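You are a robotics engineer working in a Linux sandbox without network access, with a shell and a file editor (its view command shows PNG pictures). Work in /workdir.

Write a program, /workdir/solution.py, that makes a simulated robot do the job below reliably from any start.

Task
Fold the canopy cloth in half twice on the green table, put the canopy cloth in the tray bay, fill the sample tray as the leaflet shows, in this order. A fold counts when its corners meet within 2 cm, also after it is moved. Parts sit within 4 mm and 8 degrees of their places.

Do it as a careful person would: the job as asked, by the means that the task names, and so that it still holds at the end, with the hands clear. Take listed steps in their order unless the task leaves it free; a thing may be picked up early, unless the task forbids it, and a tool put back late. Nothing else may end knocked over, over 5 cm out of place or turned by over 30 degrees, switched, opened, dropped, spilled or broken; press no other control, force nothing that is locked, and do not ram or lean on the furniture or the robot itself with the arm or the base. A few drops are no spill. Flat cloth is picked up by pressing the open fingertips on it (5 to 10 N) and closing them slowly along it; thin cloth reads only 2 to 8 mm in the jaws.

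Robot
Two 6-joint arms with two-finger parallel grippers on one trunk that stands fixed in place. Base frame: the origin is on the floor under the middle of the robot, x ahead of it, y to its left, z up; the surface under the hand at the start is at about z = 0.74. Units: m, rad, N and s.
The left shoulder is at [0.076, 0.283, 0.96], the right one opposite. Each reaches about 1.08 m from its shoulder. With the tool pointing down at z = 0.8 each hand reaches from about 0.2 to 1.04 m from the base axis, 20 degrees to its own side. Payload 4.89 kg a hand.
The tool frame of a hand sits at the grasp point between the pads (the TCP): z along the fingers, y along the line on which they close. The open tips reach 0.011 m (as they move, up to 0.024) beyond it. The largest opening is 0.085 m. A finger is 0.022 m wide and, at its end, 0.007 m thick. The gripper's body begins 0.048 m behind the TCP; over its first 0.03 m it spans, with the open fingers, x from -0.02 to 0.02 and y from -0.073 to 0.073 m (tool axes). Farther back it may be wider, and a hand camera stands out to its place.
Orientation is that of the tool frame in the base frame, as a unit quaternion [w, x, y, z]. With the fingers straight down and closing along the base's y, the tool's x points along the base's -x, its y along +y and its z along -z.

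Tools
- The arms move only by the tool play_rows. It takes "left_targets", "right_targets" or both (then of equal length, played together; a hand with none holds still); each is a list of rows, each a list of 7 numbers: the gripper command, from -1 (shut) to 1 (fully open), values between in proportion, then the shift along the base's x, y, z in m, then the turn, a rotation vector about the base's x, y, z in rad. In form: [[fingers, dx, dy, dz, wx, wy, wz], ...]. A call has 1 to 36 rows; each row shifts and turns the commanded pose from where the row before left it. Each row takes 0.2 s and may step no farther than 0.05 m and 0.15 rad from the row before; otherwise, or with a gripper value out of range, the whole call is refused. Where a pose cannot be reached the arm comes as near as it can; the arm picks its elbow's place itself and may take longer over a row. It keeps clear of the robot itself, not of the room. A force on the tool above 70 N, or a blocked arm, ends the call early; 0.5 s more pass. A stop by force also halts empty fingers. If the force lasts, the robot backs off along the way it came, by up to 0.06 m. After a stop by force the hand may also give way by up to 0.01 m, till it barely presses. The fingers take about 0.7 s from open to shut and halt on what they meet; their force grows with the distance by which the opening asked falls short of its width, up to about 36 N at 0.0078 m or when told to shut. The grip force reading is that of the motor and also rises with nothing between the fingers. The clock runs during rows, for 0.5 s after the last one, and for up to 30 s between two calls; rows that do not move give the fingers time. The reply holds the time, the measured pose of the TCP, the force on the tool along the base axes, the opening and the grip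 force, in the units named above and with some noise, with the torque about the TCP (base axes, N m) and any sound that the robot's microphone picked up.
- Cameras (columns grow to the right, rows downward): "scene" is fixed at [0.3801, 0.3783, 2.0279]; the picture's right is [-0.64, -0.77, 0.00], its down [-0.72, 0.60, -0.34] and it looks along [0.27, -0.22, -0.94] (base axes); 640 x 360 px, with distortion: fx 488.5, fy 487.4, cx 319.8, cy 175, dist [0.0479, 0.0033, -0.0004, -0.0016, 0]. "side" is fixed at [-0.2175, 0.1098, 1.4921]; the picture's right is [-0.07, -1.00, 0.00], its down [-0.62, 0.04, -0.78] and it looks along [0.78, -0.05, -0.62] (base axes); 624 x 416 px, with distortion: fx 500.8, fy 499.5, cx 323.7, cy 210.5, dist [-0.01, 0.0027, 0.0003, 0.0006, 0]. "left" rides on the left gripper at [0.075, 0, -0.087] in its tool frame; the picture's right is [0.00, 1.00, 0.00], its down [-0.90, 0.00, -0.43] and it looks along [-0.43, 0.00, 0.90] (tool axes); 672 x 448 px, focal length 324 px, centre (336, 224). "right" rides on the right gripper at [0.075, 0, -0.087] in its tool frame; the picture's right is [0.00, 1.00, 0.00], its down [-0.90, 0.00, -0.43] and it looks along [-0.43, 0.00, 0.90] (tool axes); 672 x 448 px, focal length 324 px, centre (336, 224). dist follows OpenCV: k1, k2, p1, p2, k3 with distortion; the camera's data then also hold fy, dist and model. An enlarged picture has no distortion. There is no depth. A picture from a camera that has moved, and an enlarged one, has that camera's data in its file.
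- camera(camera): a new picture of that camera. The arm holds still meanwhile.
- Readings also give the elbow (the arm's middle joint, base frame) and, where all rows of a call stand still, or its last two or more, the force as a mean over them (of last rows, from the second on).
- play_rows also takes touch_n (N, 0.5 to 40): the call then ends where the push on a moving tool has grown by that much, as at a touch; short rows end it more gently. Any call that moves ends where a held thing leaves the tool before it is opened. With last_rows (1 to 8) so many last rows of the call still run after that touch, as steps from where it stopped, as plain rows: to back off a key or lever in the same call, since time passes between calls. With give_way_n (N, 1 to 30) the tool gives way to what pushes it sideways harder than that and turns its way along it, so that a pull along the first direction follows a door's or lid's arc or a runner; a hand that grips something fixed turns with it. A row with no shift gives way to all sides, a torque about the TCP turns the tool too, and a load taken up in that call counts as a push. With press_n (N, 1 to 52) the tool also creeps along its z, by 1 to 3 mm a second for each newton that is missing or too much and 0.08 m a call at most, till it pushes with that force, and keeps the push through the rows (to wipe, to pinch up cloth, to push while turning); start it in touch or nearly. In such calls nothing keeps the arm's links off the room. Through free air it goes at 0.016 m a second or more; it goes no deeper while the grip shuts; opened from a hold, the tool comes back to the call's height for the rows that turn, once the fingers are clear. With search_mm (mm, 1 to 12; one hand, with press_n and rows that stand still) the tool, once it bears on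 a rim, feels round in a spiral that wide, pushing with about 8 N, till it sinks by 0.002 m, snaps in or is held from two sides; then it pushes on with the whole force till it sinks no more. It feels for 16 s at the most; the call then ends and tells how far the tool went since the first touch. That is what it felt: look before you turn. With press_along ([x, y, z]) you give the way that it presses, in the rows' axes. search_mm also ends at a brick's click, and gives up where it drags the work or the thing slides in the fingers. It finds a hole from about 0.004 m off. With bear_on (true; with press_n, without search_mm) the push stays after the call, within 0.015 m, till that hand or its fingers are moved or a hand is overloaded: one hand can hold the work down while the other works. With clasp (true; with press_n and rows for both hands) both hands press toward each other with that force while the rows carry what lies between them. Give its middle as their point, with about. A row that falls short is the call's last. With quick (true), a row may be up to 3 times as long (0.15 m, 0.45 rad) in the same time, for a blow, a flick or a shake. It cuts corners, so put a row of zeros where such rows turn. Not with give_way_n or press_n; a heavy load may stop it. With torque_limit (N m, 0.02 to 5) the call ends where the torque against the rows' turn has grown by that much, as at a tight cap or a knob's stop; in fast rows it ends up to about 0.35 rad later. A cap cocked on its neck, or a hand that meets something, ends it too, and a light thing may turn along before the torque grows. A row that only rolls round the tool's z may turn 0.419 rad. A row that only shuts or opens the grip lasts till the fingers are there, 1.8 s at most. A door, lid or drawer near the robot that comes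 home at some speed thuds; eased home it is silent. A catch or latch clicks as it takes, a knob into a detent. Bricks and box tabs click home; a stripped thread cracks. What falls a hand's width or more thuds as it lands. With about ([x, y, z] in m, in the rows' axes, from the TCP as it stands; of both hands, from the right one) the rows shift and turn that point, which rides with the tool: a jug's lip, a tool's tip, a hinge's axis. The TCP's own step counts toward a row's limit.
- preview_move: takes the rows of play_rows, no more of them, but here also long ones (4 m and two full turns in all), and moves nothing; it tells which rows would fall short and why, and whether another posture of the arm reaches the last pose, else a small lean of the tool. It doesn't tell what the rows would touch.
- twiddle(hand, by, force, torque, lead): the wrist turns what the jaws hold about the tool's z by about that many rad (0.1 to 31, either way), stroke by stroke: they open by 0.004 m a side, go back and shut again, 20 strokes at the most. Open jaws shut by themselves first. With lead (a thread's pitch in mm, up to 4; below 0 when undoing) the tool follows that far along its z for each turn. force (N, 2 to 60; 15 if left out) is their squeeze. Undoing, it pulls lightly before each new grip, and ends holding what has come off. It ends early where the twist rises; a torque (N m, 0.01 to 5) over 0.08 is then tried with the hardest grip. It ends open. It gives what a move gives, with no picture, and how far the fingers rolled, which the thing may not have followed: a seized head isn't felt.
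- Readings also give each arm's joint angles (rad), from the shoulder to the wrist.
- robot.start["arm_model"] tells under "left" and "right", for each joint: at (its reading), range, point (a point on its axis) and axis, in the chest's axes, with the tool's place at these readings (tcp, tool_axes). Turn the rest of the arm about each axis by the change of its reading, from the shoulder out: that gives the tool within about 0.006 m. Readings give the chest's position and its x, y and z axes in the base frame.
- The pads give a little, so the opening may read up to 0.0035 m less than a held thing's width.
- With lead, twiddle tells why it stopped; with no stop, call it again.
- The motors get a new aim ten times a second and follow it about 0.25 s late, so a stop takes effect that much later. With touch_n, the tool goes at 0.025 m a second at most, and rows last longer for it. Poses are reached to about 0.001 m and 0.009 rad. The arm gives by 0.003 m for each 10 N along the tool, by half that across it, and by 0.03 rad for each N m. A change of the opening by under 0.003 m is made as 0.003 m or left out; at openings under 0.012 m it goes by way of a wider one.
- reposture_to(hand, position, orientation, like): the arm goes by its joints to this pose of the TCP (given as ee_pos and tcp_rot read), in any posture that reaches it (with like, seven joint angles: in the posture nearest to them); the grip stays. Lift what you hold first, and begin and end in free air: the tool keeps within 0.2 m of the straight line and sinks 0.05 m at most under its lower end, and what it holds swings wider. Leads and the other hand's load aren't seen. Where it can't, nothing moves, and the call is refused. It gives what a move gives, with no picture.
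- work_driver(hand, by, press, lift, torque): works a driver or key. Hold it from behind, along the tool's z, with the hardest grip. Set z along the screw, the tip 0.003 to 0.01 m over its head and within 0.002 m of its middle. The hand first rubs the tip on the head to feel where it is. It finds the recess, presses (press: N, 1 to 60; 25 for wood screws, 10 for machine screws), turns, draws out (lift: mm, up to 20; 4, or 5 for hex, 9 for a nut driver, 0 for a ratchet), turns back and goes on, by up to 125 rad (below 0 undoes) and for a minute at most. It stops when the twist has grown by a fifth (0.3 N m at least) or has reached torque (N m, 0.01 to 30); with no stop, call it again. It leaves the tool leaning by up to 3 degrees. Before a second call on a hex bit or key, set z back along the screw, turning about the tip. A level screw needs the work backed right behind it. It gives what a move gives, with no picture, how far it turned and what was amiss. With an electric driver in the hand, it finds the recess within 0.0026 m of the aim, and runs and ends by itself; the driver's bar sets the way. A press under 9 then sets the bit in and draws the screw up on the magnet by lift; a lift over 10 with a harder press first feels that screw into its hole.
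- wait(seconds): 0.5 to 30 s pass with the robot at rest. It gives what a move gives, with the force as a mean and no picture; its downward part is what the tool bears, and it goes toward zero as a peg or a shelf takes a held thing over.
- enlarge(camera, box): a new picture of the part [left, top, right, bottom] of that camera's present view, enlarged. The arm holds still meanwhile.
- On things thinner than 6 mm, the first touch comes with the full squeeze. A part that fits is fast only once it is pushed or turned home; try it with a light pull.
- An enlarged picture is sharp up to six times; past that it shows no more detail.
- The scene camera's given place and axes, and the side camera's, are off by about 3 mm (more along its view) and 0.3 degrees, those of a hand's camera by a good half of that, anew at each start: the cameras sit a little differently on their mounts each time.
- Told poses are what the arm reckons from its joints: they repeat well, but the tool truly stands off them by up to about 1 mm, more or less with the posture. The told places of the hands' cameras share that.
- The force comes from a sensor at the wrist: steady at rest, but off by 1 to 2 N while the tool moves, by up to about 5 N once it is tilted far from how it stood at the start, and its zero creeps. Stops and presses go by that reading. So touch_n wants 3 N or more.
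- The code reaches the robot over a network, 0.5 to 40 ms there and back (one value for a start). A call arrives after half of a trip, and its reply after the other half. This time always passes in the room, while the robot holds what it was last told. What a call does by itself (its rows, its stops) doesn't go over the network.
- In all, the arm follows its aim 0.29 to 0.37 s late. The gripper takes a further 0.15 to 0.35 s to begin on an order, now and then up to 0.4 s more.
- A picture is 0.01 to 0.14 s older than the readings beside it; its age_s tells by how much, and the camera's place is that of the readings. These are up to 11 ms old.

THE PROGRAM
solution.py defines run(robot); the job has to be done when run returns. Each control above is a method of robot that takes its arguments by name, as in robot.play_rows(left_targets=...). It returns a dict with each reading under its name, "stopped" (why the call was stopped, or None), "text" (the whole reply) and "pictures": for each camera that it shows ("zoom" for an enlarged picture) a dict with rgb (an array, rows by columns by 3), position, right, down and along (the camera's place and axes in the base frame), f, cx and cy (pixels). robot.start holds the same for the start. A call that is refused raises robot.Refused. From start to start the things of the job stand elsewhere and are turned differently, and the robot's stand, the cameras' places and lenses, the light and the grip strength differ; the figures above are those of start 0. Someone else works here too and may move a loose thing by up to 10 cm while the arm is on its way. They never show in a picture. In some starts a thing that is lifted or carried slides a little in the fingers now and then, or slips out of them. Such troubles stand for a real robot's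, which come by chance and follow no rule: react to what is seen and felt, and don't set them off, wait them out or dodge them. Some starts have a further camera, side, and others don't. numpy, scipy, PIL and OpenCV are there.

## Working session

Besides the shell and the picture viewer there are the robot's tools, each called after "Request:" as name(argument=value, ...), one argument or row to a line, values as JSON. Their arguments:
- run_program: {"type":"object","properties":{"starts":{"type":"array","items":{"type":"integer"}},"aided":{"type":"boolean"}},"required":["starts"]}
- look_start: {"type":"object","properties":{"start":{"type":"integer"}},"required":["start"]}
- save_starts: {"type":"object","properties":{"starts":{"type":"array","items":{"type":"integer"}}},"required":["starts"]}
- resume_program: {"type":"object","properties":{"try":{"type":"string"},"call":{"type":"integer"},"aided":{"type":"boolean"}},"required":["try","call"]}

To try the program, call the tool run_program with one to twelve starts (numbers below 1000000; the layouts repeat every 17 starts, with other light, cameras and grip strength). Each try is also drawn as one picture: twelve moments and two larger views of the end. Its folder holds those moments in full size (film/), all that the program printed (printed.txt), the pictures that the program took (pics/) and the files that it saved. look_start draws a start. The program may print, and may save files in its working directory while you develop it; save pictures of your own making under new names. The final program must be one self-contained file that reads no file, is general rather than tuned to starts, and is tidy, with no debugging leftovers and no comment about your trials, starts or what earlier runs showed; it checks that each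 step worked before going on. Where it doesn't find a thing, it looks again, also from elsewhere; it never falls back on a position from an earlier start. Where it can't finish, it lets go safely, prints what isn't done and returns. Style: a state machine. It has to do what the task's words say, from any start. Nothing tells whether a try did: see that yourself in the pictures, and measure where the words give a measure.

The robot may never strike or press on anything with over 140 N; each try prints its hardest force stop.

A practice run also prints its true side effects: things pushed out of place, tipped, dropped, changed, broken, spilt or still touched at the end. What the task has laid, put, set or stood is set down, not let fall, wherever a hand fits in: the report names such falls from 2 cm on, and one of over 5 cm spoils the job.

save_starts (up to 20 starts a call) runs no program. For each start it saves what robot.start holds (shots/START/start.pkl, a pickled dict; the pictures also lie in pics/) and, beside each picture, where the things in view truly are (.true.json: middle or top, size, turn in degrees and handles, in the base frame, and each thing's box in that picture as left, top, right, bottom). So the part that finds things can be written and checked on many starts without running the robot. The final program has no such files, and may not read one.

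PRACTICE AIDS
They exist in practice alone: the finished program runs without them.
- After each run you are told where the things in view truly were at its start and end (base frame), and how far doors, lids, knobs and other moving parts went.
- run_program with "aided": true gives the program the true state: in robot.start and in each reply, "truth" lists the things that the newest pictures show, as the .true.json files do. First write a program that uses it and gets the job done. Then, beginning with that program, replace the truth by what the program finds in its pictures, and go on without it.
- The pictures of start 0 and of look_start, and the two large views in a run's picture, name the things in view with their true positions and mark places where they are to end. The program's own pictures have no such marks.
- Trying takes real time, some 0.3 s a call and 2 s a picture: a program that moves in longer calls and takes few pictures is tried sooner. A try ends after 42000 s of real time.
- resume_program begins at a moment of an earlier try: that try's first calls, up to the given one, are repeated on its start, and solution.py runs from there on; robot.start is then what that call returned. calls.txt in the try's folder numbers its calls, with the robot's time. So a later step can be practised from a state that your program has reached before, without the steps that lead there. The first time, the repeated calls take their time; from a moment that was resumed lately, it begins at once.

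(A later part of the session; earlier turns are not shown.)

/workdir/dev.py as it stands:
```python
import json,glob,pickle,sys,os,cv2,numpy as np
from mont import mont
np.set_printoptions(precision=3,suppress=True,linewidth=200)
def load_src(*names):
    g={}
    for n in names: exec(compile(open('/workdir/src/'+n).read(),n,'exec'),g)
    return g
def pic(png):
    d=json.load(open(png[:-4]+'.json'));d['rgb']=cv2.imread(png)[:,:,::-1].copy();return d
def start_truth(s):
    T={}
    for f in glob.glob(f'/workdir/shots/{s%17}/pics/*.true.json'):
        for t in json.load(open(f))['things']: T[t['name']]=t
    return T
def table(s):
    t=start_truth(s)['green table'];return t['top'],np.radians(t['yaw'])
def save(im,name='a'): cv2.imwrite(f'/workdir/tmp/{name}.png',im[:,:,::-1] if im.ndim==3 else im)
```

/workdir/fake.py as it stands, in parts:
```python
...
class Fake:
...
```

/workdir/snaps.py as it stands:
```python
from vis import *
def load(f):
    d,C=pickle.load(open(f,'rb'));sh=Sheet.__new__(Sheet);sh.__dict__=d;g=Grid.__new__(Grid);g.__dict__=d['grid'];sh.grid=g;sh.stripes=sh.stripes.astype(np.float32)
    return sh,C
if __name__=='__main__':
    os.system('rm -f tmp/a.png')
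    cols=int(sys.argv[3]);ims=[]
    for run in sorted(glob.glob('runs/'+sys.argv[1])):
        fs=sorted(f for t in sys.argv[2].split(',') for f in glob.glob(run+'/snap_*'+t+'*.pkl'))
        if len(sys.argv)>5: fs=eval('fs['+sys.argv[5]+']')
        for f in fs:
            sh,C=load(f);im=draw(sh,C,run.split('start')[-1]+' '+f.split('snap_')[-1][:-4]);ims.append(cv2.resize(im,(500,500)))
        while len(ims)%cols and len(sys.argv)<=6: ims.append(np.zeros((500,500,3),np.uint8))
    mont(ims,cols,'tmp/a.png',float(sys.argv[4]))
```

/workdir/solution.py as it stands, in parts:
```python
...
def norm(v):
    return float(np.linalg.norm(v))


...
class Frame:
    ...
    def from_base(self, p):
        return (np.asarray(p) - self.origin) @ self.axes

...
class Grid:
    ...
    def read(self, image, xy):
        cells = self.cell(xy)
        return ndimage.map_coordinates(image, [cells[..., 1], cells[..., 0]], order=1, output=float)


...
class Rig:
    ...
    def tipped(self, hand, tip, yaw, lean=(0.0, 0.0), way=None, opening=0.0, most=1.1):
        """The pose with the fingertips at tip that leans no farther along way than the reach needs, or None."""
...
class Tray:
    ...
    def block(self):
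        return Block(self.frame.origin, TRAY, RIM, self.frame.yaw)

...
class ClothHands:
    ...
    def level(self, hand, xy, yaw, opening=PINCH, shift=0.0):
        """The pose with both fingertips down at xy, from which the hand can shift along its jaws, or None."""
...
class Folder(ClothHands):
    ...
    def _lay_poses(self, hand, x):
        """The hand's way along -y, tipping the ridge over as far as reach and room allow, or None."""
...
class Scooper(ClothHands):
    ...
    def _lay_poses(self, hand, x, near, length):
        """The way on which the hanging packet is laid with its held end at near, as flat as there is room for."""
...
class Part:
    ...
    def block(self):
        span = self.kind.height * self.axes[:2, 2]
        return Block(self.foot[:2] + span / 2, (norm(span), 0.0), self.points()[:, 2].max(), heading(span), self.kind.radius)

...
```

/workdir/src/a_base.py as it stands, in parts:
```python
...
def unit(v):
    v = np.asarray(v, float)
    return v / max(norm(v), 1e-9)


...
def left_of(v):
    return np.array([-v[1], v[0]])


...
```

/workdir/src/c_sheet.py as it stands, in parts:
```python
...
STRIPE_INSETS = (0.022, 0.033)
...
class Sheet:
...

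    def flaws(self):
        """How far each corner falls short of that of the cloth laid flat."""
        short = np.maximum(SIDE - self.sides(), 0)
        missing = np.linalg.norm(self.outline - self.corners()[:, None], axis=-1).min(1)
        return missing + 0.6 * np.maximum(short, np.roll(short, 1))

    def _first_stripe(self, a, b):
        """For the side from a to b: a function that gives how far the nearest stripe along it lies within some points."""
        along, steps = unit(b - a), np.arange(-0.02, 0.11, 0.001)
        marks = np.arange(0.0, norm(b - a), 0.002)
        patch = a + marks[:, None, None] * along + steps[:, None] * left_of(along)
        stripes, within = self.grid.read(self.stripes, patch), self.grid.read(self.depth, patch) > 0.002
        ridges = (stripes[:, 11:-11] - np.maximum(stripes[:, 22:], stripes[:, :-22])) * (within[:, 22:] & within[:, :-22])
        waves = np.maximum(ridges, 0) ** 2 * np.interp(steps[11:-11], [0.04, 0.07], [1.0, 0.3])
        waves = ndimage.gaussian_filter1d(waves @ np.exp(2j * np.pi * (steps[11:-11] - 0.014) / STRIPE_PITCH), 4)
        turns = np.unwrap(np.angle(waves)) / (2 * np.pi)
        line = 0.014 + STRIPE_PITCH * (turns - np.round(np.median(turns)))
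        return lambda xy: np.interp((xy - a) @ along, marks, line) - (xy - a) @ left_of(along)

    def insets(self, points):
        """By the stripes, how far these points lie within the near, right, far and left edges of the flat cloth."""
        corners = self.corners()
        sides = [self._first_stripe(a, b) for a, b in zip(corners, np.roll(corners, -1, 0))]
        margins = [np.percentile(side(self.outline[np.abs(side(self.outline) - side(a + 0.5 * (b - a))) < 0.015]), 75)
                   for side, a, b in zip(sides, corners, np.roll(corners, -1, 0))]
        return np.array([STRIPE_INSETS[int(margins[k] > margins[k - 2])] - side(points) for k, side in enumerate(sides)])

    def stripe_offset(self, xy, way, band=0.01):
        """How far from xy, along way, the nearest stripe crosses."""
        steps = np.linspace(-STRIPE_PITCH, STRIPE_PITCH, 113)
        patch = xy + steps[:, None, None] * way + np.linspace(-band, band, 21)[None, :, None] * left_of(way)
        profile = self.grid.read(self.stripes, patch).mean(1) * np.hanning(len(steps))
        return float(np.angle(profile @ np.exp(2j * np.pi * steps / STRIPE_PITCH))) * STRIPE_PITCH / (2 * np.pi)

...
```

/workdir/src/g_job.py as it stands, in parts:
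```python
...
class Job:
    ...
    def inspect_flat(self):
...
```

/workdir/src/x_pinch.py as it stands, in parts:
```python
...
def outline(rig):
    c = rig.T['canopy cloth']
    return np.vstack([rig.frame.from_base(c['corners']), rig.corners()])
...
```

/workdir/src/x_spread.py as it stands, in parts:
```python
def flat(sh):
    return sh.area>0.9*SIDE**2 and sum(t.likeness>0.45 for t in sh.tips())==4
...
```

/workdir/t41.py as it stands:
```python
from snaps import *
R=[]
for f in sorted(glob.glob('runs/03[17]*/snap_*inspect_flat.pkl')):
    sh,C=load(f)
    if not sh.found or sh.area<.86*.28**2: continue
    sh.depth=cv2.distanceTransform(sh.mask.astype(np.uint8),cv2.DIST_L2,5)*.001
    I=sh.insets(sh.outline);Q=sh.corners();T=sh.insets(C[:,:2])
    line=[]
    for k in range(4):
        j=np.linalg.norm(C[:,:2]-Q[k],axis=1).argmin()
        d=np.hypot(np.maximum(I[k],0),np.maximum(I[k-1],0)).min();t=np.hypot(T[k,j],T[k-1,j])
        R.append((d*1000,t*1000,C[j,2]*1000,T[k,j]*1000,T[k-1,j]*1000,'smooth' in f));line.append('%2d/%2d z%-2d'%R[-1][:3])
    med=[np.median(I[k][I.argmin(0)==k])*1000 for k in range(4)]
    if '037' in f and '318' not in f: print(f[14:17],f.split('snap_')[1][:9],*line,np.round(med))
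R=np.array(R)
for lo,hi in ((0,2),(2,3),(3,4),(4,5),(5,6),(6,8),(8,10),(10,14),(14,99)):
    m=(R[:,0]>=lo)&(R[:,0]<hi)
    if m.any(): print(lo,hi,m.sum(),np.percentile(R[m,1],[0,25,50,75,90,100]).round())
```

```bash
cd /workdir && cat fake.py | head -40; cat > t42.py <<'EOF'
from fake import *
g={};exec(compile(open('/workdir/solution.py').read(),'solution.py','exec'),g)
os.chdir('/workdir/tmp')
for n in (0,1,3,5,7,8,9,14,15,16,22,2,4,6):
    fk=Fake(n,None);J=g['DJob'](fk);rig=J.rig;rig.frame=g['Frame'](*table(n));J.tray.frame=g['Frame']([.225,-.118,0],0)
    rig.blocks.update({'table': g['Block']((0, 0), g['TABLE'], 0.0), 'parts': g['Block']((0.475, 0.0), (0.26, 0.66), 0.08), 'tray': J.tray.block()})
    out=[]
    for y in (-.06,-.17):
      for x in (.076,.056,.036,.016,-.01):
        p=J.spreader.level('right',np.array([x,y]),np.pi,shift=.0)
        out.append('%.2f'%np.linalg.norm(p.lean) if p else ' -- ')
      out.append('|')
    for x in (.076,.056,.036,.016):
        p=rig.tipped('right',[x,-.4,.31],np.pi); out.append('%.2f'%np.linalg.norm(p.lean) if p else ' -- ')
    out.append('|')
    for x in (.073,.053,.033):
        p=g['PlainFolder']._lay_poses(J.folder,'right',x); out.append(str(p[5].lean.round(2)) if p else ' -- ')
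    print(n,rig.frame.from_base(rig.arms['right'].root).round(2),*out)
EOF
python3 t42.py
```

```text
# kinematic stand-in for the robot: catches crashes before a real try
from dev import *
from scipy.spatial.transform import Rotation as R
class Refused(Exception): pass
class Fake:
    Refused=Refused
    def __init__(s,n,render):
        s.start=pickle.load(open(f'/workdir/shots/{n}/start.pkl','rb'));s.start['truth']=list(start_truth(n).values());s.st={k:v for k,v in s.start.items() if k not in('pictures','truth','arm_model')};s.render=render;s.st['text']=''
    def out(s,**k): return dict(s.st,stopped=None,**k)
    def play_rows(s,left_targets=None,right_targets=None,**k):
        for h,rows in (('left',left_targets),('right',right_targets)):
            if rows is None: continue
            assert 1<=len(rows)<=36
            p=np.array(s.st[h+'_ee_pos']);w,x,y,z=s.st[h+'_tcp_rot'];r=R.from_quat([x,y,z,w])
            for row in rows:
                assert k.get('quick') or np.linalg.norm(row[1:4])<=0.05 and np.linalg.norm(row[4:])<=0.15,row
                f=0.4 if 'touch_n' in k else 1
                p=p+f*np.array(row[1:4]);r=R.from_rotvec(row[4:])*r;s.st[h+'_width']=max((row[0]+1)/2*0.085,0.002)
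            x,y,z,w=r.as_quat();s.st[h+'_tcp_rot']=[w,x,y,z];s.st[h+'_ee_pos']=list(p)
        s.st['time']+=0.2*len(left_targets or right_targets)+0.5
        return s.out()
    def wait(s,seconds): return s.out()
    def shot(s,h,box=None):
        p=np.array(s.st[h+'_ee_pos']);w,x,y,z=s.st[h+'_tcp_rot'];r=R.from_quat([x,y,z,w])
        d=dict(position=p+r.apply([.075,0,-.087]),right=r.apply([0,1,0]),down=r.apply([-.902,0,-.431]),along=r.apply([-.431,0,.902]),f=324.,cx=336.,cy=224.)
        if box is not None:
            k=672/(box[2]-box[0]);d.update(f=324*k,cx=(336-box[0])*k,cy=(224-box[1])*k)
        d['rgb']=np.zeros((448,672,3),np.uint8);d['rgb']=s.render(d);return d
    def camera(s,camera):
        return s.out(pictures={camera:s.shot(camera) if camera in('left','right') else s.start['pictures'][camera]})
    def enlarge(s,camera,box): return s.out(pictures={'zoom':s.shot(camera,box) if camera in('left','right') else s.start['pictures'][camera]})
if __name__=='__main__':
    g={};exec(compile(open('/workdir/solution.py').read(),'solution.py','exec'),g)
    import kite
    L=list(kite.items('007*'));os.chdir('/workdir/tmp')
    for n,i in zip(map(int,sys.argv[1:]),(1,4,9,14,0,3)):
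        F=g['Frame'](*table(n));src=L[i][1]
        if os.environ.get('PIC'): f='/workdir/'+os.environ['PIC'];src=g['View'](pic(f),g['Frame'](*table(int(f.split('start')[1].split('/')[0]))))
        def render(d):
            v=g['View'](d,F);u=np.stack(np.meshgrid(np.arange(672),np.arange(448)),-1);P=v.ground(u)
0 [ 1.01 -0.2   0.22] 0.16 0.28 0.36 0.44 0.60 | 0.12 0.20 0.32 0.40 0.52 | 0.48 0.52 0.60 0.72 | [-0.32  0.77] [-0.44  0.73] [-0.52  0.63]
1 [ 1.01 -0.2   0.22] 0.20 0.28 0.36 0.44 0.60 | 0.12 0.20 0.32 0.40 0.52 | 0.48 0.52 0.60 0.72 | [-0.32  0.77] [-0.44  0.73] [-0.52  0.63]
3 [ 1.01 -0.2   0.22] 0.20 0.28 0.36 0.44 0.60 | 0.12 0.20 0.32 0.40 0.52 | 0.48 0.52 0.60 0.72 | [-0.32  0.77] [-0.44  0.73] [-0.52  0.63]
5 [ 1.06 -0.15  0.22] 0.36 0.44 0.56 0.72  --  | 0.36 0.44 0.56 0.68  --  | 0.72 0.80 0.92 1.08 | [-0.48  0.36]  --   -- 
7 [ 1.01 -0.2   0.22] 0.20 0.28 0.36 0.44 0.60 | 0.12 0.20 0.32 0.40 0.52 | 0.48 0.52 0.60 0.72 | [-0.32  0.77] [-0.44  0.73] [-0.52  0.63]
8 [ 1.01 -0.2   0.22] 0.20 0.28 0.36 0.44 0.60 | 0.12 0.20 0.32 0.40 0.52 | 0.48 0.52 0.60 0.72 | [-0.32  0.77] [-0.44  0.73] [-0.52  0.63]
9 [ 1.01 -0.2   0.22] 0.20 0.28 0.36 0.44 0.60 | 0.12 0.20 0.32 0.40 0.52 | 0.48 0.52 0.60 0.72 | [-0.32  0.77] [-0.44  0.73] [-0.52  0.63]
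14 [ 1.01 -0.2   0.22] 0.20 0.28 0.36 0.44 0.60 | 0.12 0.20 0.32 0.40 0.52 | 0.48 0.52 0.60 0.72 | [-0.32  0.77] [-0.44  0.73] [-0.52  0.63]
15 [ 1.01 -0.2   0.22] 0.20 0.28 0.36 0.44 0.60 | 0.12 0.20 0.32 0.40 0.52 | 0.48 0.52 0.60 0.72 | [-0.32  0.77] [-0.44  0.73] [-0.52  0.63]
16 [ 1.01 -0.2   0.22] 0.20 0.28 0.36 0.44 0.60 | 0.12 0.20 0.32 0.40 0.52 | 0.48 0.52 0.60 0.72 | [-0.32  0.77] [-0.44  0.73] [-0.52  0.63]
22 [ 1.06 -0.15  0.22] 0.36 0.48 0.56 0.72  --  | 0.36 0.44 0.56 0.68  --  | 0.72 0.80 0.92 1.08 | [-0.48  0.36]  --   -- 
2 [ 0.53 -0.88  0.22] 0.28 0.36 0.44 0.52 0.64 | 0.00 0.00 0.00 0.00 0.00 | 0.00 0.00 0.00 0.00 | [0.  0.8] [0.  0.8] [0.  0.8]
4 [ 0.58 -0.88  0.22] 0.48 0.56 0.64  --   --  | 0.00 0.00 0.00 0.00 0.12 | 0.00 0.00 0.00 0.00 | [0.  0.8] [0.  0.8] [0.  0.8]
6 [ 0.48 -0.88  0.22] 0.08 0.16 0.24 0.32 0.40 | 0.00 0.00 0.00 0.00 0.00 | 0.00 0.00 0.00 0.00 | [0.  0.8] [0.  0.8] [0.  0.8]
```

```bash
cd /workdir && python3 t41.py 2>&1 | cut -c1-120
```

```text
309 070_sprea  1/ 1 z5   4/ 2 z1  12/10 z3   4/ 2 z3  [ 1. -0.  5. -0.]
309 116_smoot  0/ 2 z5   3/ 1 z1   3/ 2 z5   3/ 1 z4  [ 0. -0.  2.  0.]
311 184_sprea 10/ 9 z1  13/22 z16  3/ 1 z2   5/ 3 z1  [1. 0. 2. 1.]
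311 234_smoot  4/ 2 z1  17/20 z19  2/ 2 z3   3/ 2 z1  [ 1. -1.  1.  0.]
311 255_sprea  3/ 2 z1   8/ 8 z15  5/ 4 z1   3/ 2 z1  [ 1. -1.  4.  0.]
311 305_smoot  3/ 1 z1  10/11 z15  3/ 1 z1   3/ 3 z1  [1. 0. 2. 0.]
312 165_sprea 21/22 z9   2/ 0 z1   3/ 1 z5  14/15 z4  [ 0.  0.  4. 12.]
312 215_smoot 26/24 z1   1/ 0 z1   2/ 0 z4  13/19 z1  [ 0.  0.  3. 14.]
312 237_sprea 18/38 z1  11/10 z1  13/14 z3  10/18 z1  [ 0. 11.  5.  7.]
312 287_smoot 30/51 z1   1/ 1 z1   3/ 4 z3  12/19 z1  [-0.  0.  4. 17.]
312 309_sprea 25/47 z1   1/ 0 z1   2/ 4 z3  12/15 z1  [-0.  0.  4. 17.]
312 359_smoot 28/51 z1   1/ 1 z1   2/ 3 z2  12/20 z1  [-0.  0.  4. 17.]
312 381_sprea 27/49 z1   1/ 0 z1   2/ 2 z2  12/20 z1  [-0.  0.  6. 17.]
312 431_smoot 20/43 z1  11/ 9 z1  12/12 z2  10/21 z1  [-0. 11.  4.  7.]
312 453_sprea 16/37 z1  12/10 z1  13/13 z2  14/26 z1  [-0. 11.  5. 11.]
312 507_smoot 17/39 z1  11/10 z1  12/13 z2  12/24 z1  [-0. 11.  4.  8.]
313 070_sprea  4/ 3 z7   2/ 1 z9   9/ 6 z1   7/ 8 z4  [1. 0. 5. 0.]
313 112_smoot  3/ 2 z7   2/ 0 z7   3/ 1 z1   8/ 7 z1  [0. 0. 3. 1.]
314 145_sprea  7/ 4 z2  17/17 z1   8/ 9 z7   8/11 z9  [0. 1. 7. 1.]
314 172_sprea 11/ 8 z1   8/ 7 z7   6/ 9 z11  4/ 2 z5  [1. 2. 2. 0.]
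314 222_smoot  4/ 1 z1   7/ 6 z6   1/ 2 z9   2/ 0 z4  [0. 0. 1. 0.]
315 072_sprea  4/ 1 z6   3/ 2 z8  19/17 z2  11/21 z1  [0. 0. 5. 0.]
315 122_smoot  3/ 0 z6   2/ 0 z7   5/ 3 z1  12/22 z1  [0. 0. 3. 1.]
316 082_sprea 12/ 9 z1   8/ 7 z15  4/ 4 z3   6/ 7 z2  [1. 1. 4. 0.]
316 136_smoot  8/ 4 z4   4/ 3 z11  3/ 1 z2   3/ 2 z2  [1. 0. 2. 0.]
316 158_sprea  9/ 5 z2   4/ 3 z11  1/ 1 z4   3/ 1 z1  [-0.  0.  1.  0.]
316 204_smoot 10/ 9 z1   1/ 0 z10  2/ 1 z1   3/ 2 z1  [0. 0. 0. 0.]
317 076_sprea 12/16 z6   5/ 4 z11 12/15 z6  13/20 z1  [1. 0. 3. 1.]
317 130_smoot  7/ 6 z12  2/ 1 z8   4/ 9 z12 12/21 z1  [1. 0. 0. 1.]
317 152_sprea  6/ 5 z12  2/ 1 z8   6/ 9 z9  10/ 7 z1  [ 1.  0.  4. -0.]
317 202_smoot  5/ 4 z12  1/ 0 z8   3/ 6 z8   8/ 5 z1  [ 0. -0.  3.  0.]
319 110_sprea  2/ 0 z2  11/ 8 z1   3/ 5 z9   7/13 z15 [0. 0. 1. 1.]
319 156_smoot  1/ 1 z2  12/19 z1   2/ 4 z9   2/ 5 z13 [0. 0. 0. 0.]
320 178_sprea  4/ 2 z1   9/14 z21  4/ 3 z4   5/ 4 z5  [0. 6. 6. 1.]
320 232_smoot  2/ 1 z1   1/ 7 z13  1/ 2 z3   2/ 1 z5  [0. 1. 2. 1.]
322 223_sprea  4/ 3 z1  11/ 9 z1   6/ 6 z1   3/ 2 z2  [1. 1. 3. 0.]
322 273_smoot  2/ 1 z1  11/17 z1   2/ 1 z1   2/ 2 z2  [0. 0. 2. 0.]
0 2 52 [ 0.  1.  2.  2.  3. 12.]
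2 3 66 [0. 1. 2. 3. 4. 6.]
3 4 70 [0. 2. 2. 4. 5. 6.]
4 5 73 [1. 2. 3. 4. 6. 9.]
5 6 21 [1. 3. 4. 5. 7. 8.]
6 8 25 [ 2.  5.  7.  8. 10. 13.]
8 10 31 [ 5.  7.  8.  9. 11. 19.]
10 14 64 [ 7. 10. 13. 20. 22. 26.]
14 99 50 [ 14.  20.  38.  44.  52. 100.]
```

```bash
cd /workdir && cp -r src src_038 && python3 - <<'EOF'
import re
p='src/c_sheet.py';s=open(p).read()
a=s.index('    def flaws(self):');b=s.index('    def _first_stripe')
s=s[:a]+s[b:]
a=s.index('        return np.array([STRIPE_INSETS[int(margins');b=s.index('    def stripe_offset')
s=s[:a]+'''
        def doubt(k):
            """How unlikely it is that side k has the narrow margin and the opposite side the wide one."""
            missing = np.subtract(STRIPE_INSETS, [margins[k], margins[k - 2]])
            return np.sqrt(np.abs(missing) * np.where(missing < 0, 3, 1)).sum()

        return np.array([STRIPE_INSETS[int(doubt(k) > doubt((k + 2) % 4))] - side(points) for k, side in enumerate(sides)])

    def lacks(self):
        """At each corner: the outline's outermost point, and the way from it to where the stripes put the corner."""
        corners, insets = self.corners(), np.maximum(self.insets(self.outline), 0)
        outward = np.array([left_of(unit(a - b)) for a, b in zip(corners, np.roll(corners, -1, 0))])
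        ways = np.array([insets[[k, k - 1]].T @ outward[[k, k - 1]] for k in range(4)])
        nearest = np.linalg.norm(ways, axis=-1).argmin(1)
        return self.outline[nearest], ways[range(4), nearest]

    def flaws(self):
        """How far each corner falls short of that of the cloth laid flat."""
        return np.linalg.norm(self.lacks()[1], axis=1)

'''+s[b:]
open(p,'w').write(s)
EOF
cat > t41.py <<'EOF'
from snaps import *
R=[]
for f in sorted(glob.glob('runs/%s/snap_*inspect_flat.pkl'%sys.argv[1])):
    sh,C=load(f)
    if not sh.found or sh.area<.84*.28**2: continue
    sh.depth=cv2.distanceTransform(sh.mask.astype(np.uint8),cv2.DIST_L2,5)*.001
    P,W=sh.lacks();Q=P+W;J=[np.linalg.norm(C[:,:2]-q,axis=1).argmin() for q in Q]
    L=np.linalg.norm(np.roll(Q,-1,0)-Q,axis=1)*1000;LT=np.linalg.norm(np.roll(C[J],-1,0)-C[J],axis=1)*1000
    print(f[5:8],f[14:17],f.split('snap_')[1][:9],'%.2f'%(sh.area/.28**2),*['%2d/%2d z%-2d'%(norm(W[k])*1000,norm(C[J[k],:2]-Q[k])*1000,C[J[k],2]*1000) for k in range(4)],L.round().astype(int),LT.round().astype(int),'shear%d'%((norm(Q[0]-Q[2])-norm(Q[1]-Q[3]))*1000))
EOF
python3 t41.py '03[17]*' | grep -v "^037 318" | cut -c1-150
```

```text
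031 204 097_sprea 0.97  1/ 1 z4   2/ 2 z7  10/ 7 z1  11/19 z1  [283 277 278 279] [284 268 270 261] shear-4
031 204 114_smoot 0.98  1/ 1 z4   3/ 3 z6   2/ 1 z1  11/18 z1  [283 282 277 279] [285 279 269 262] shear-6
031 205 072_sprea 0.98  2/ 1 z4   3/ 2 z1   9/ 6 z2   4/ 1 z1  [277 276 280 282] [275 268 278 281] shear12
031 205 089_smoot 0.98  2/ 1 z4   3/ 2 z1   4/ 1 z2   4/ 2 z1  [280 281 274 282] [279 278 271 280] shear15
031 206 073_sprea 1.00  0/ 2 z12  4/ 1 z1   3/ 3 z3   1/ 1 z7  [278 279 281 279] [276 280 278 278] shear6
031 206 090_smoot 0.98  0/ 2 z11  4/ 2 z1   4/ 3 z1   1/ 1 z5  [282 279 275 282] [282 280 272 282] shear8
031 207 184_sprea 0.99  9/ 7 z10  1/ 1 z2   4/ 1 z1   1/ 0 z4  [282 280 281 275] [282 280 280 268] shear-3
031 207 186_smoot 0.99  9/ 6 z10  0/ 1 z2   3/ 1 z1   1/ 0 z4  [282 280 281 274] [282 280 280 268] shear-4
031 207 207_sprea 1.00  9/ 6 z11  0/ 1 z2   4/ 2 z1   1/ 1 z2  [281 282 282 280] [281 281 282 275] shear3
031 207 209_smoot 1.00  8/ 6 z11  0/ 1 z2   3/ 2 z1   1/ 0 z2  [281 282 282 281] [281 281 282 275] shear3
031 208 079_sprea 0.98  0/ 1 z4   1/ 3 z3   7/ 2 z1   2/ 1 z2  [280 275 277 280] [280 271 274 281] shear6
031 208 096_smoot 0.97  0/ 1 z4   2/ 4 z3   6/ 6 z1   3/ 2 z1  [278 279 272 281] [279 280 266 282] shear3
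031 208 118_sprea 0.99  0/ 1 z5   1/ 4 z3   4/ 3 z1   4/ 3 z1  [282 278 280 280] [283 276 276 282] shear9
031 209 105_sprea 1.01  4/ 2 z2   0/ 1 z4   2/ 2 z1  11/21 z1  [282 285 282 280] [282 284 274 259] shear-10
031 209 107_smoot 1.01  4/ 2 z2   0/ 1 z4   2/ 2 z1  11/22 z1  [282 284 282 280] [282 284 274 259] shear-9
031 209 128_sprea 0.97  4/ 3 z2   0/ 1 z4   6/ 5 z1  15/25 z1  [281 283 265 282] [279 278 252 260] shear-26
031 209 138_smoot 0.98  5/ 5 z2   0/ 2 z4   4/ 1 z3  12/19 z1  [278 278 281 281] [276 275 273 261] shear-21
031 209 165_sprea 0.99 13/21 z1   4/ 2 z2   3/ 2 z1   1/ 2 z2  [283 279 283 281] [260 277 283 275] shear7
031 209 167_smoot 1.00 13/21 z1   3/ 2 z2   3/ 2 z1   1/ 2 z2  [283 279 283 281] [260 277 283 275] shear6
031 210 147_sprea 0.84  5/ 8 z11  1/ 3 z4  37/39 z1   6/24 z15 [281 280 280 216] [277 268 231 192] shear18
031 210 157_smoot 0.86  6/ 7 z11  1/ 3 z4   7/ 6 z6  57/82 z6  [280 278 287 275] [277 272 270 192] shear-24
031 210 185_sprea 1.00  5/ 7 z8  12/ 9 z2   0/ 1 z7   2/ 3 z2  [280 282 282 281] [272 273 281 279] shear-6
031 210 195_smoot 0.96  5/ 7 z8  15/19 z1   5/ 3 z7   2/ 3 z2  [280 278 276 281] [270 260 270 281] shear-13
031 210 217_sprea 1.00  4/ 7 z8  12/11 z2   0/ 2 z4   2/ 3 z2  [283 281 283 280] [276 271 282 279] shear-6
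031 210 227_smoot 0.96  5/ 6 z8  14/20 z1   4/ 2 z4   2/ 3 z2  [279 278 275 281] [271 259 270 281] shear-10
031 210 249_sprea 1.00  4/ 6 z8  11/11 z1   0/ 2 z4   2/ 3 z2  [283 280 282 281] [277 270 281 279] shear-7
031 210 259_smoot 0.96  4/ 7 z8  14/19 z1   5/ 3 z3   2/ 3 z2  [279 278 275 282] [270 261 269 280] shear-11
031 210 281_sprea 0.99  4/ 6 z8  12/10 z2   3/ 1 z4   3/ 4 z2  [282 281 280 279] [275 271 275 278] shear-12
031 210 298_smoot 0.97  4/ 6 z8  12/19 z1   4/ 0 z3   2/ 4 z2  [281 278 279 281] [273 258 274 280] shear2
031 210 320_sprea 1.00  4/ 6 z8  11/10 z2   1/ 1 z6   3/ 5 z3  [282 279 280 281] [276 267 276 279] shear-2
031 210 330_smoot 0.96  4/ 6 z7  14/19 z1   5/ 2 z3   3/ 4 z3  [280 277 274 281] [271 259 266 281] shear-9
031 210 352_sprea 0.99  4/ 5 z7  13/13 z1   1/ 1 z4   3/ 4 z2  [283 279 281 280] [277 265 278 279] shear-6
031 210 369_smoot 0.88  2/ 6 z6  70/73 z-56  3/ 0 z3   2/ 4 z6  [296 280 279 276] [272 223 278 269] shear-8
031 210 391_sprea 1.00  3/ 5 z7  12/10 z3   1/ 2 z3   3/ 3 z3  [283 279 282 281] [277 269 281 279] shear-7
031 210 401_smoot 0.97  4/ 6 z7  14/17 z1   3/ 1 z4   3/ 4 z3  [280 278 275 282] [272 261 271 281] shear-10
031 213 210_sprea 0.99  7/ 7 z13  3/ 2 z8   6/ 3 z2  10/ 9 z1  [283 281 282 281] [275 278 270 275] shear-3
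031 213 212_smoot 0.98  7/ 9 z13  3/ 3 z8   6/ 1 z2   9/ 9 z1  [283 281 281 281] [275 278 270 275] shear-2
031 213 282_sprea 0.99  4/ 3 z1  10/10 z1   3/ 6 z12  3/ 3 z10 [284 282 284 277] [275 279 276 273] shear-6
031 213 299_smoot 0.98  4/ 3 z1  11/ 9 z1   3/ 6 z12  3/ 2 z7  [283 281 283 281] [275 277 276 278] shear-2
031 215 129_sprea 0.98 11/ 9 z1  11/17 z12  4/ 5 z9   3/ 0 z1  [274 282 283 280] [262 268 276 269] shear3
031 215 153_smoot 0.96  8/ 6 z1   9/11 z14  5/ 6 z10  4/ 1 z1  [274 282 278 281] [266 273 270 273] shear4
031 215 175_sprea 0.99 10/ 9 z1   9/10 z14  2/ 3 z9   3/ 0 z1  [278 282 283 279] [272 274 280 269] shear4
031 215 199_smoot 0.97  7/ 5 z1   7/ 8 z14  3/ 4 z9   4/ 1 z1  [274 283 279 279] [268 277 274 273] shear1
031 215 221_sprea 0.97  8/ 8 z1   8/ 9 z14  3/ 3 z5   4/ 2 z1  [277 284 274 280] [272 276 267 271] shear21
031 215 238_smoot 0.98  9/ 7 z2   8/ 8 z13  4/ 3 z4   3/ 2 z1  [282 284 275 279] [277 277 269 272] shear16
031 215 260_sprea 0.98  8/ 6 z1   8/10 z14  3/ 1 z4   4/ 1 z1  [279 284 275 280] [273 277 271 272] shear20
031 215 270_smoot 0.98  8/ 7 z1   7/ 7 z13  3/ 3 z3   3/ 2 z1  [283 284 274 282] [279 279 268 275] shear14
031 215 292_sprea 0.99  9/ 8 z1   7/ 8 z14  2/ 3 z7   3/ 1 z1  [280 280 283 280] [275 274 281 271] shear6
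031 215 302_smoot 0.99  7/ 6 z1   7/ 7 z13  2/ 2 z5   3/ 0 z1  [283 284 281 281] [279 279 279 274] shear1
031 216 073_sprea 0.87 56/99 z1   2/ 0 z1  13/25 z1   6/ 7 z11 [274 283 283 276] [179 278 255 261] shear21
031 216 097_smoot 0.84 63/116 z1   3/ 2 z1  13/21 z1   6/10 z11 [267 280 283 280] [157 276 255 264] shear37
031 216 119_sprea 0.92 34/57 z2   2/ 0 z1  12/23 z1   5/ 3 z1  [280 280 285 281] [223 276 262 281] shear12
031 216 150_smoot 0.87 53/96 z1   1/ 1 z1  12/22 z1  12/10 z1  [276 283 282 289] [182 280 255 280] shear12
031 216 156_sprea 0.84  7/ 4 z1  54/77 z2   2/ 1 z1  14/27 z1  [285 275 278 272] [280 198 276 244] shear-27
031 216 178_sprea 0.96  5/ 3 z1   1/ 0 z1   3/ 1 z1  10/ 7 z4  [283 277 281 279] [282 278 273 271] shear-9
031 216 195_smoot 0.97  4/ 1 z1   1/ 1 z1   4/ 2 z1  10/ 8 z4  [276 281 280 282] [274 282 271 274] shear-4
031 219 072_sprea 0.92  2/ 1 z1   3/ 4 z7  32/29 z8   4/ 2 z1  [271 270 276 281] [265 242 270 281] shear2
031 219 074_smoot 0.92  2/ 2 z1   4/ 5 z7  32/32 z8   4/ 2 z1  [271 272 277 282] [265 242 270 281] shear3
031 219 101_sprea 0.98 19/19 z21  2/ 0 z1  10/ 8 z1   4/ 1 z1  [281 281 281 280] [277 273 279 262] shear-5
031 219 111_smoot 0.97 18/17 z21  2/ 1 z1   5/ 3 z1   4/ 2 z1  [280 281 277 279] [277 280 272 262] shear0
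031 219 132_sprea 0.98 18/19 z22  2/ 0 z1  14/13 z3   4/ 2 z1  [282 280 279 282] [279 267 275 262] shear-6
031 219 149_smoot 0.98 18/18 z22  2/ 1 z1   5/ 4 z3   5/ 6 z1  [283 282 272 283] [279 279 262 263] shear3
031 219 170_sprea 0.97 18/20 z23  2/ 0 z1  23/23 z1   4/ 2 z1  [282 280 281 283] [279 256 276 263] shear7
031 219 194_smoot 0.87  8/ 8 z15  1/ 1 z1   8/ 7 z3   6/ 4 z1  [226 280 275 281] [226 273 269 272] shear30
031 219 215_sprea 0.99 14/13 z19  2/ 1 z1   2/ 2 z3   4/ 1 z1  [277 281 284 280] [274 280 283 266] shear15
031 219 217_smoot 0.99 14/14 z19  2/ 0 z1   2/ 1 z3   4/ 1 z1  [277 281 284 280] [274 280 283 266] shear14
037 309 070_sprea 0.99  1/ 1 z5   4/ 2 z1  12/10 z3   4/ 2 z3  [278 280 282 279] [277 269 277 277] shear3
037 309 116_smoot 1.01  0/ 2 z5   3/ 1 z1   3/ 2 z5   3/ 1 z4  [278 281 282 282] [280 279 278 282] shear4
037 311 184_sprea 0.93 10/ 9 z1  13/22 z16  3/ 1 z2   4/ 3 z1  [278 272 272 270] [252 266 269 261] shear-28
037 311 234_smoot 0.94  4/ 2 z1  17/20 z19  2/ 2 z3   3/ 2 z1  [276 267 278 280] [256 262 279 279] shear-29
037 311 255_sprea 0.97  3/ 2 z1   8/ 8 z15  6/ 3 z1   3/ 2 z1  [281 281 278 274] [274 274 278 274] shear-21
037 311 305_smoot 0.96  3/ 1 z1   9/11 z15  3/ 1 z1   3/ 3 z1  [281 277 276 278] [269 273 274 279] shear-26
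037 312 165_sprea 0.94 22/24 z9   2/ 0 z1   3/ 1 z5  13/15 z4  [280 284 280 283] [269 284 274 247] shear-15
037 312 215_smoot 0.93 26/26 z1   1/ 0 z1   2/ 0 z4  12/18 z1  [281 282 278 285] [266 282 274 245] shear-9
037 312 237_sprea 0.93 29/49 z1   2/ 0 z1   3/ 3 z3  11/13 z1  [282 285 279 283] [233 286 276 269] shear-9
037 312 287_smoot 0.93 30/52 z1   1/ 1 z1   3/ 4 z3  12/19 z1  [282 284 279 285] [231 285 276 266] shear-9
037 312 309_sprea 0.94 25/47 z1   1/ 0 z1   2/ 4 z3  12/15 z1  [282 285 278 283] [236 288 275 268] shear-12
037 312 359_smoot 0.94 29/51 z1   1/ 1 z1   2/ 3 z2  12/19 z1  [282 284 278 285] [231 286 275 265] shear-11
037 312 381_sprea 0.94 27/49 z1   1/ 0 z1   2/ 2 z2  12/19 z1  [280 285 283 283] [231 287 282 263] shear-6
037 312 431_smoot 0.93 32/54 z1   1/ 1 z1   2/ 2 z2  11/17 z1  [281 285 281 285] [228 286 280 268] shear-10
037 312 453_sprea 0.91 27/49 z1   2/ 1 z1   2/ 3 z2  15/23 z1  [281 283 281 280] [233 285 278 260] shear-16
037 312 507_smoot 0.93 28/51 z1   1/ 1 z1   2/ 3 z2  12/20 z1  [281 284 279 282] [231 286 278 262] shear-13
037 313 070_sprea 0.99  4/ 3 z7   2/ 1 z9   9/ 7 z1   6/ 7 z4  [281 284 282 281] [277 276 273 279] shear-8
037 313 112_smoot 1.00  3/ 2 z7   2/ 0 z7   3/ 1 z1   8/ 7 z1  [280 284 282 284] [279 282 274 284] shear-9
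037 314 145_sprea 0.94  7/ 4 z2  17/18 z1   8/ 9 z7   8/10 z9  [280 279 281 269] [262 258 269 262] shear2
037 314 172_sprea 0.98 11/ 8 z1   8/ 7 z7   6/ 9 z11  4/ 2 z5  [278 280 281 279] [267 268 272 272] shear0
037 314 222_smoot 1.00  4/ 1 z1   7/ 7 z6   1/ 2 z9   2/ 0 z4  [280 281 283 283] [279 272 281 282] shear-5
037 315 072_sprea 0.97  4/ 1 z6   3/ 2 z8  19/17 z2  11/21 z1  [282 275 280 280] [279 256 274 258] shear-8
037 315 122_smoot 0.99  3/ 0 z6   2/ 0 z7   5/ 3 z1  12/22 z1  [283 281 281 283] [281 278 277 260] shear-6
037 316 082_sprea 0.95 12/ 9 z1   8/ 7 z15  4/ 4 z3   6/ 7 z2  [280 277 277 270] [267 269 275 258] shear5
037 316 136_smoot 0.98  8/ 4 z4   4/ 3 z11  3/ 1 z2   2/ 2 z2  [282 278 277 282] [275 275 277 278] shear6
037 316 158_sprea 1.00  9/ 5 z2   4/ 3 z11  1/ 1 z4   3/ 1 z1  [282 281 284 281] [274 278 283 277] shear6
037 316 204_smoot 1.01 10/10 z1   1/ 0 z10  2/ 1 z1   3/ 2 z1  [283 284 285 283] [273 284 283 281] shear5
037 317 076_sprea 0.94 12/16 z6   5/ 4 z11 13/15 z6  13/20 z1  [277 276 269 280] [262 260 247 254] shear-15
037 317 130_smoot 0.98  7/ 6 z12  2/ 1 z8   4/ 9 z12 13/21 z1  [280 282 272 282] [274 275 253 261] shear-6
037 317 152_sprea 0.98  6/ 5 z12  2/ 1 z8   6/ 9 z9  10/ 7 z1  [281 284 278 278] [275 278 263 271] shear-9
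037 317 202_smoot 1.00  5/ 4 z12  1/ 0 z8   3/ 6 z8   8/ 5 z1  [280 283 280 283] [276 282 269 281] shear-9
037 319 110_sprea 0.99  2/ 0 z2  11/ 8 z1   3/ 5 z9   7/12 z15 [277 282 280 282] [274 274 269 270] shear-11
037 319 156_smoot 1.00  1/ 1 z2  12/19 z1   2/ 4 z9   2/ 5 z13 [280 283 280 284] [279 263 274 279] shear-13
037 320 178_sprea 0.91  4/ 2 z1   9/14 z21  4/ 3 z4   5/ 4 z5  [274 273 275 270] [260 272 273 265] shear-11
037 320 232_smoot 0.97  2/ 1 z1   1/ 6 z13  2/ 2 z3   2/ 1 z5  [278 281 276 280] [273 281 276 279] shear-14
037 322 196_sprea 0.85  2/ 0 z5  23/22 z1  43/43 z1   3/ 2 z2  [276 279 274 276] [254 268 231 274] shear14
037 322 223_sprea 0.98  4/ 3 z1  11/ 9 z1   6/ 6 z1   3/ 2 z2  [284 280 281 279] [276 272 280 276] shear-7
037 322 273_smoot 0.99  2/ 1 z1  11/17 z1   2/ 1 z1   2/ 2 z2  [280 281 280 283] [281 263 279 284] shear-8
```

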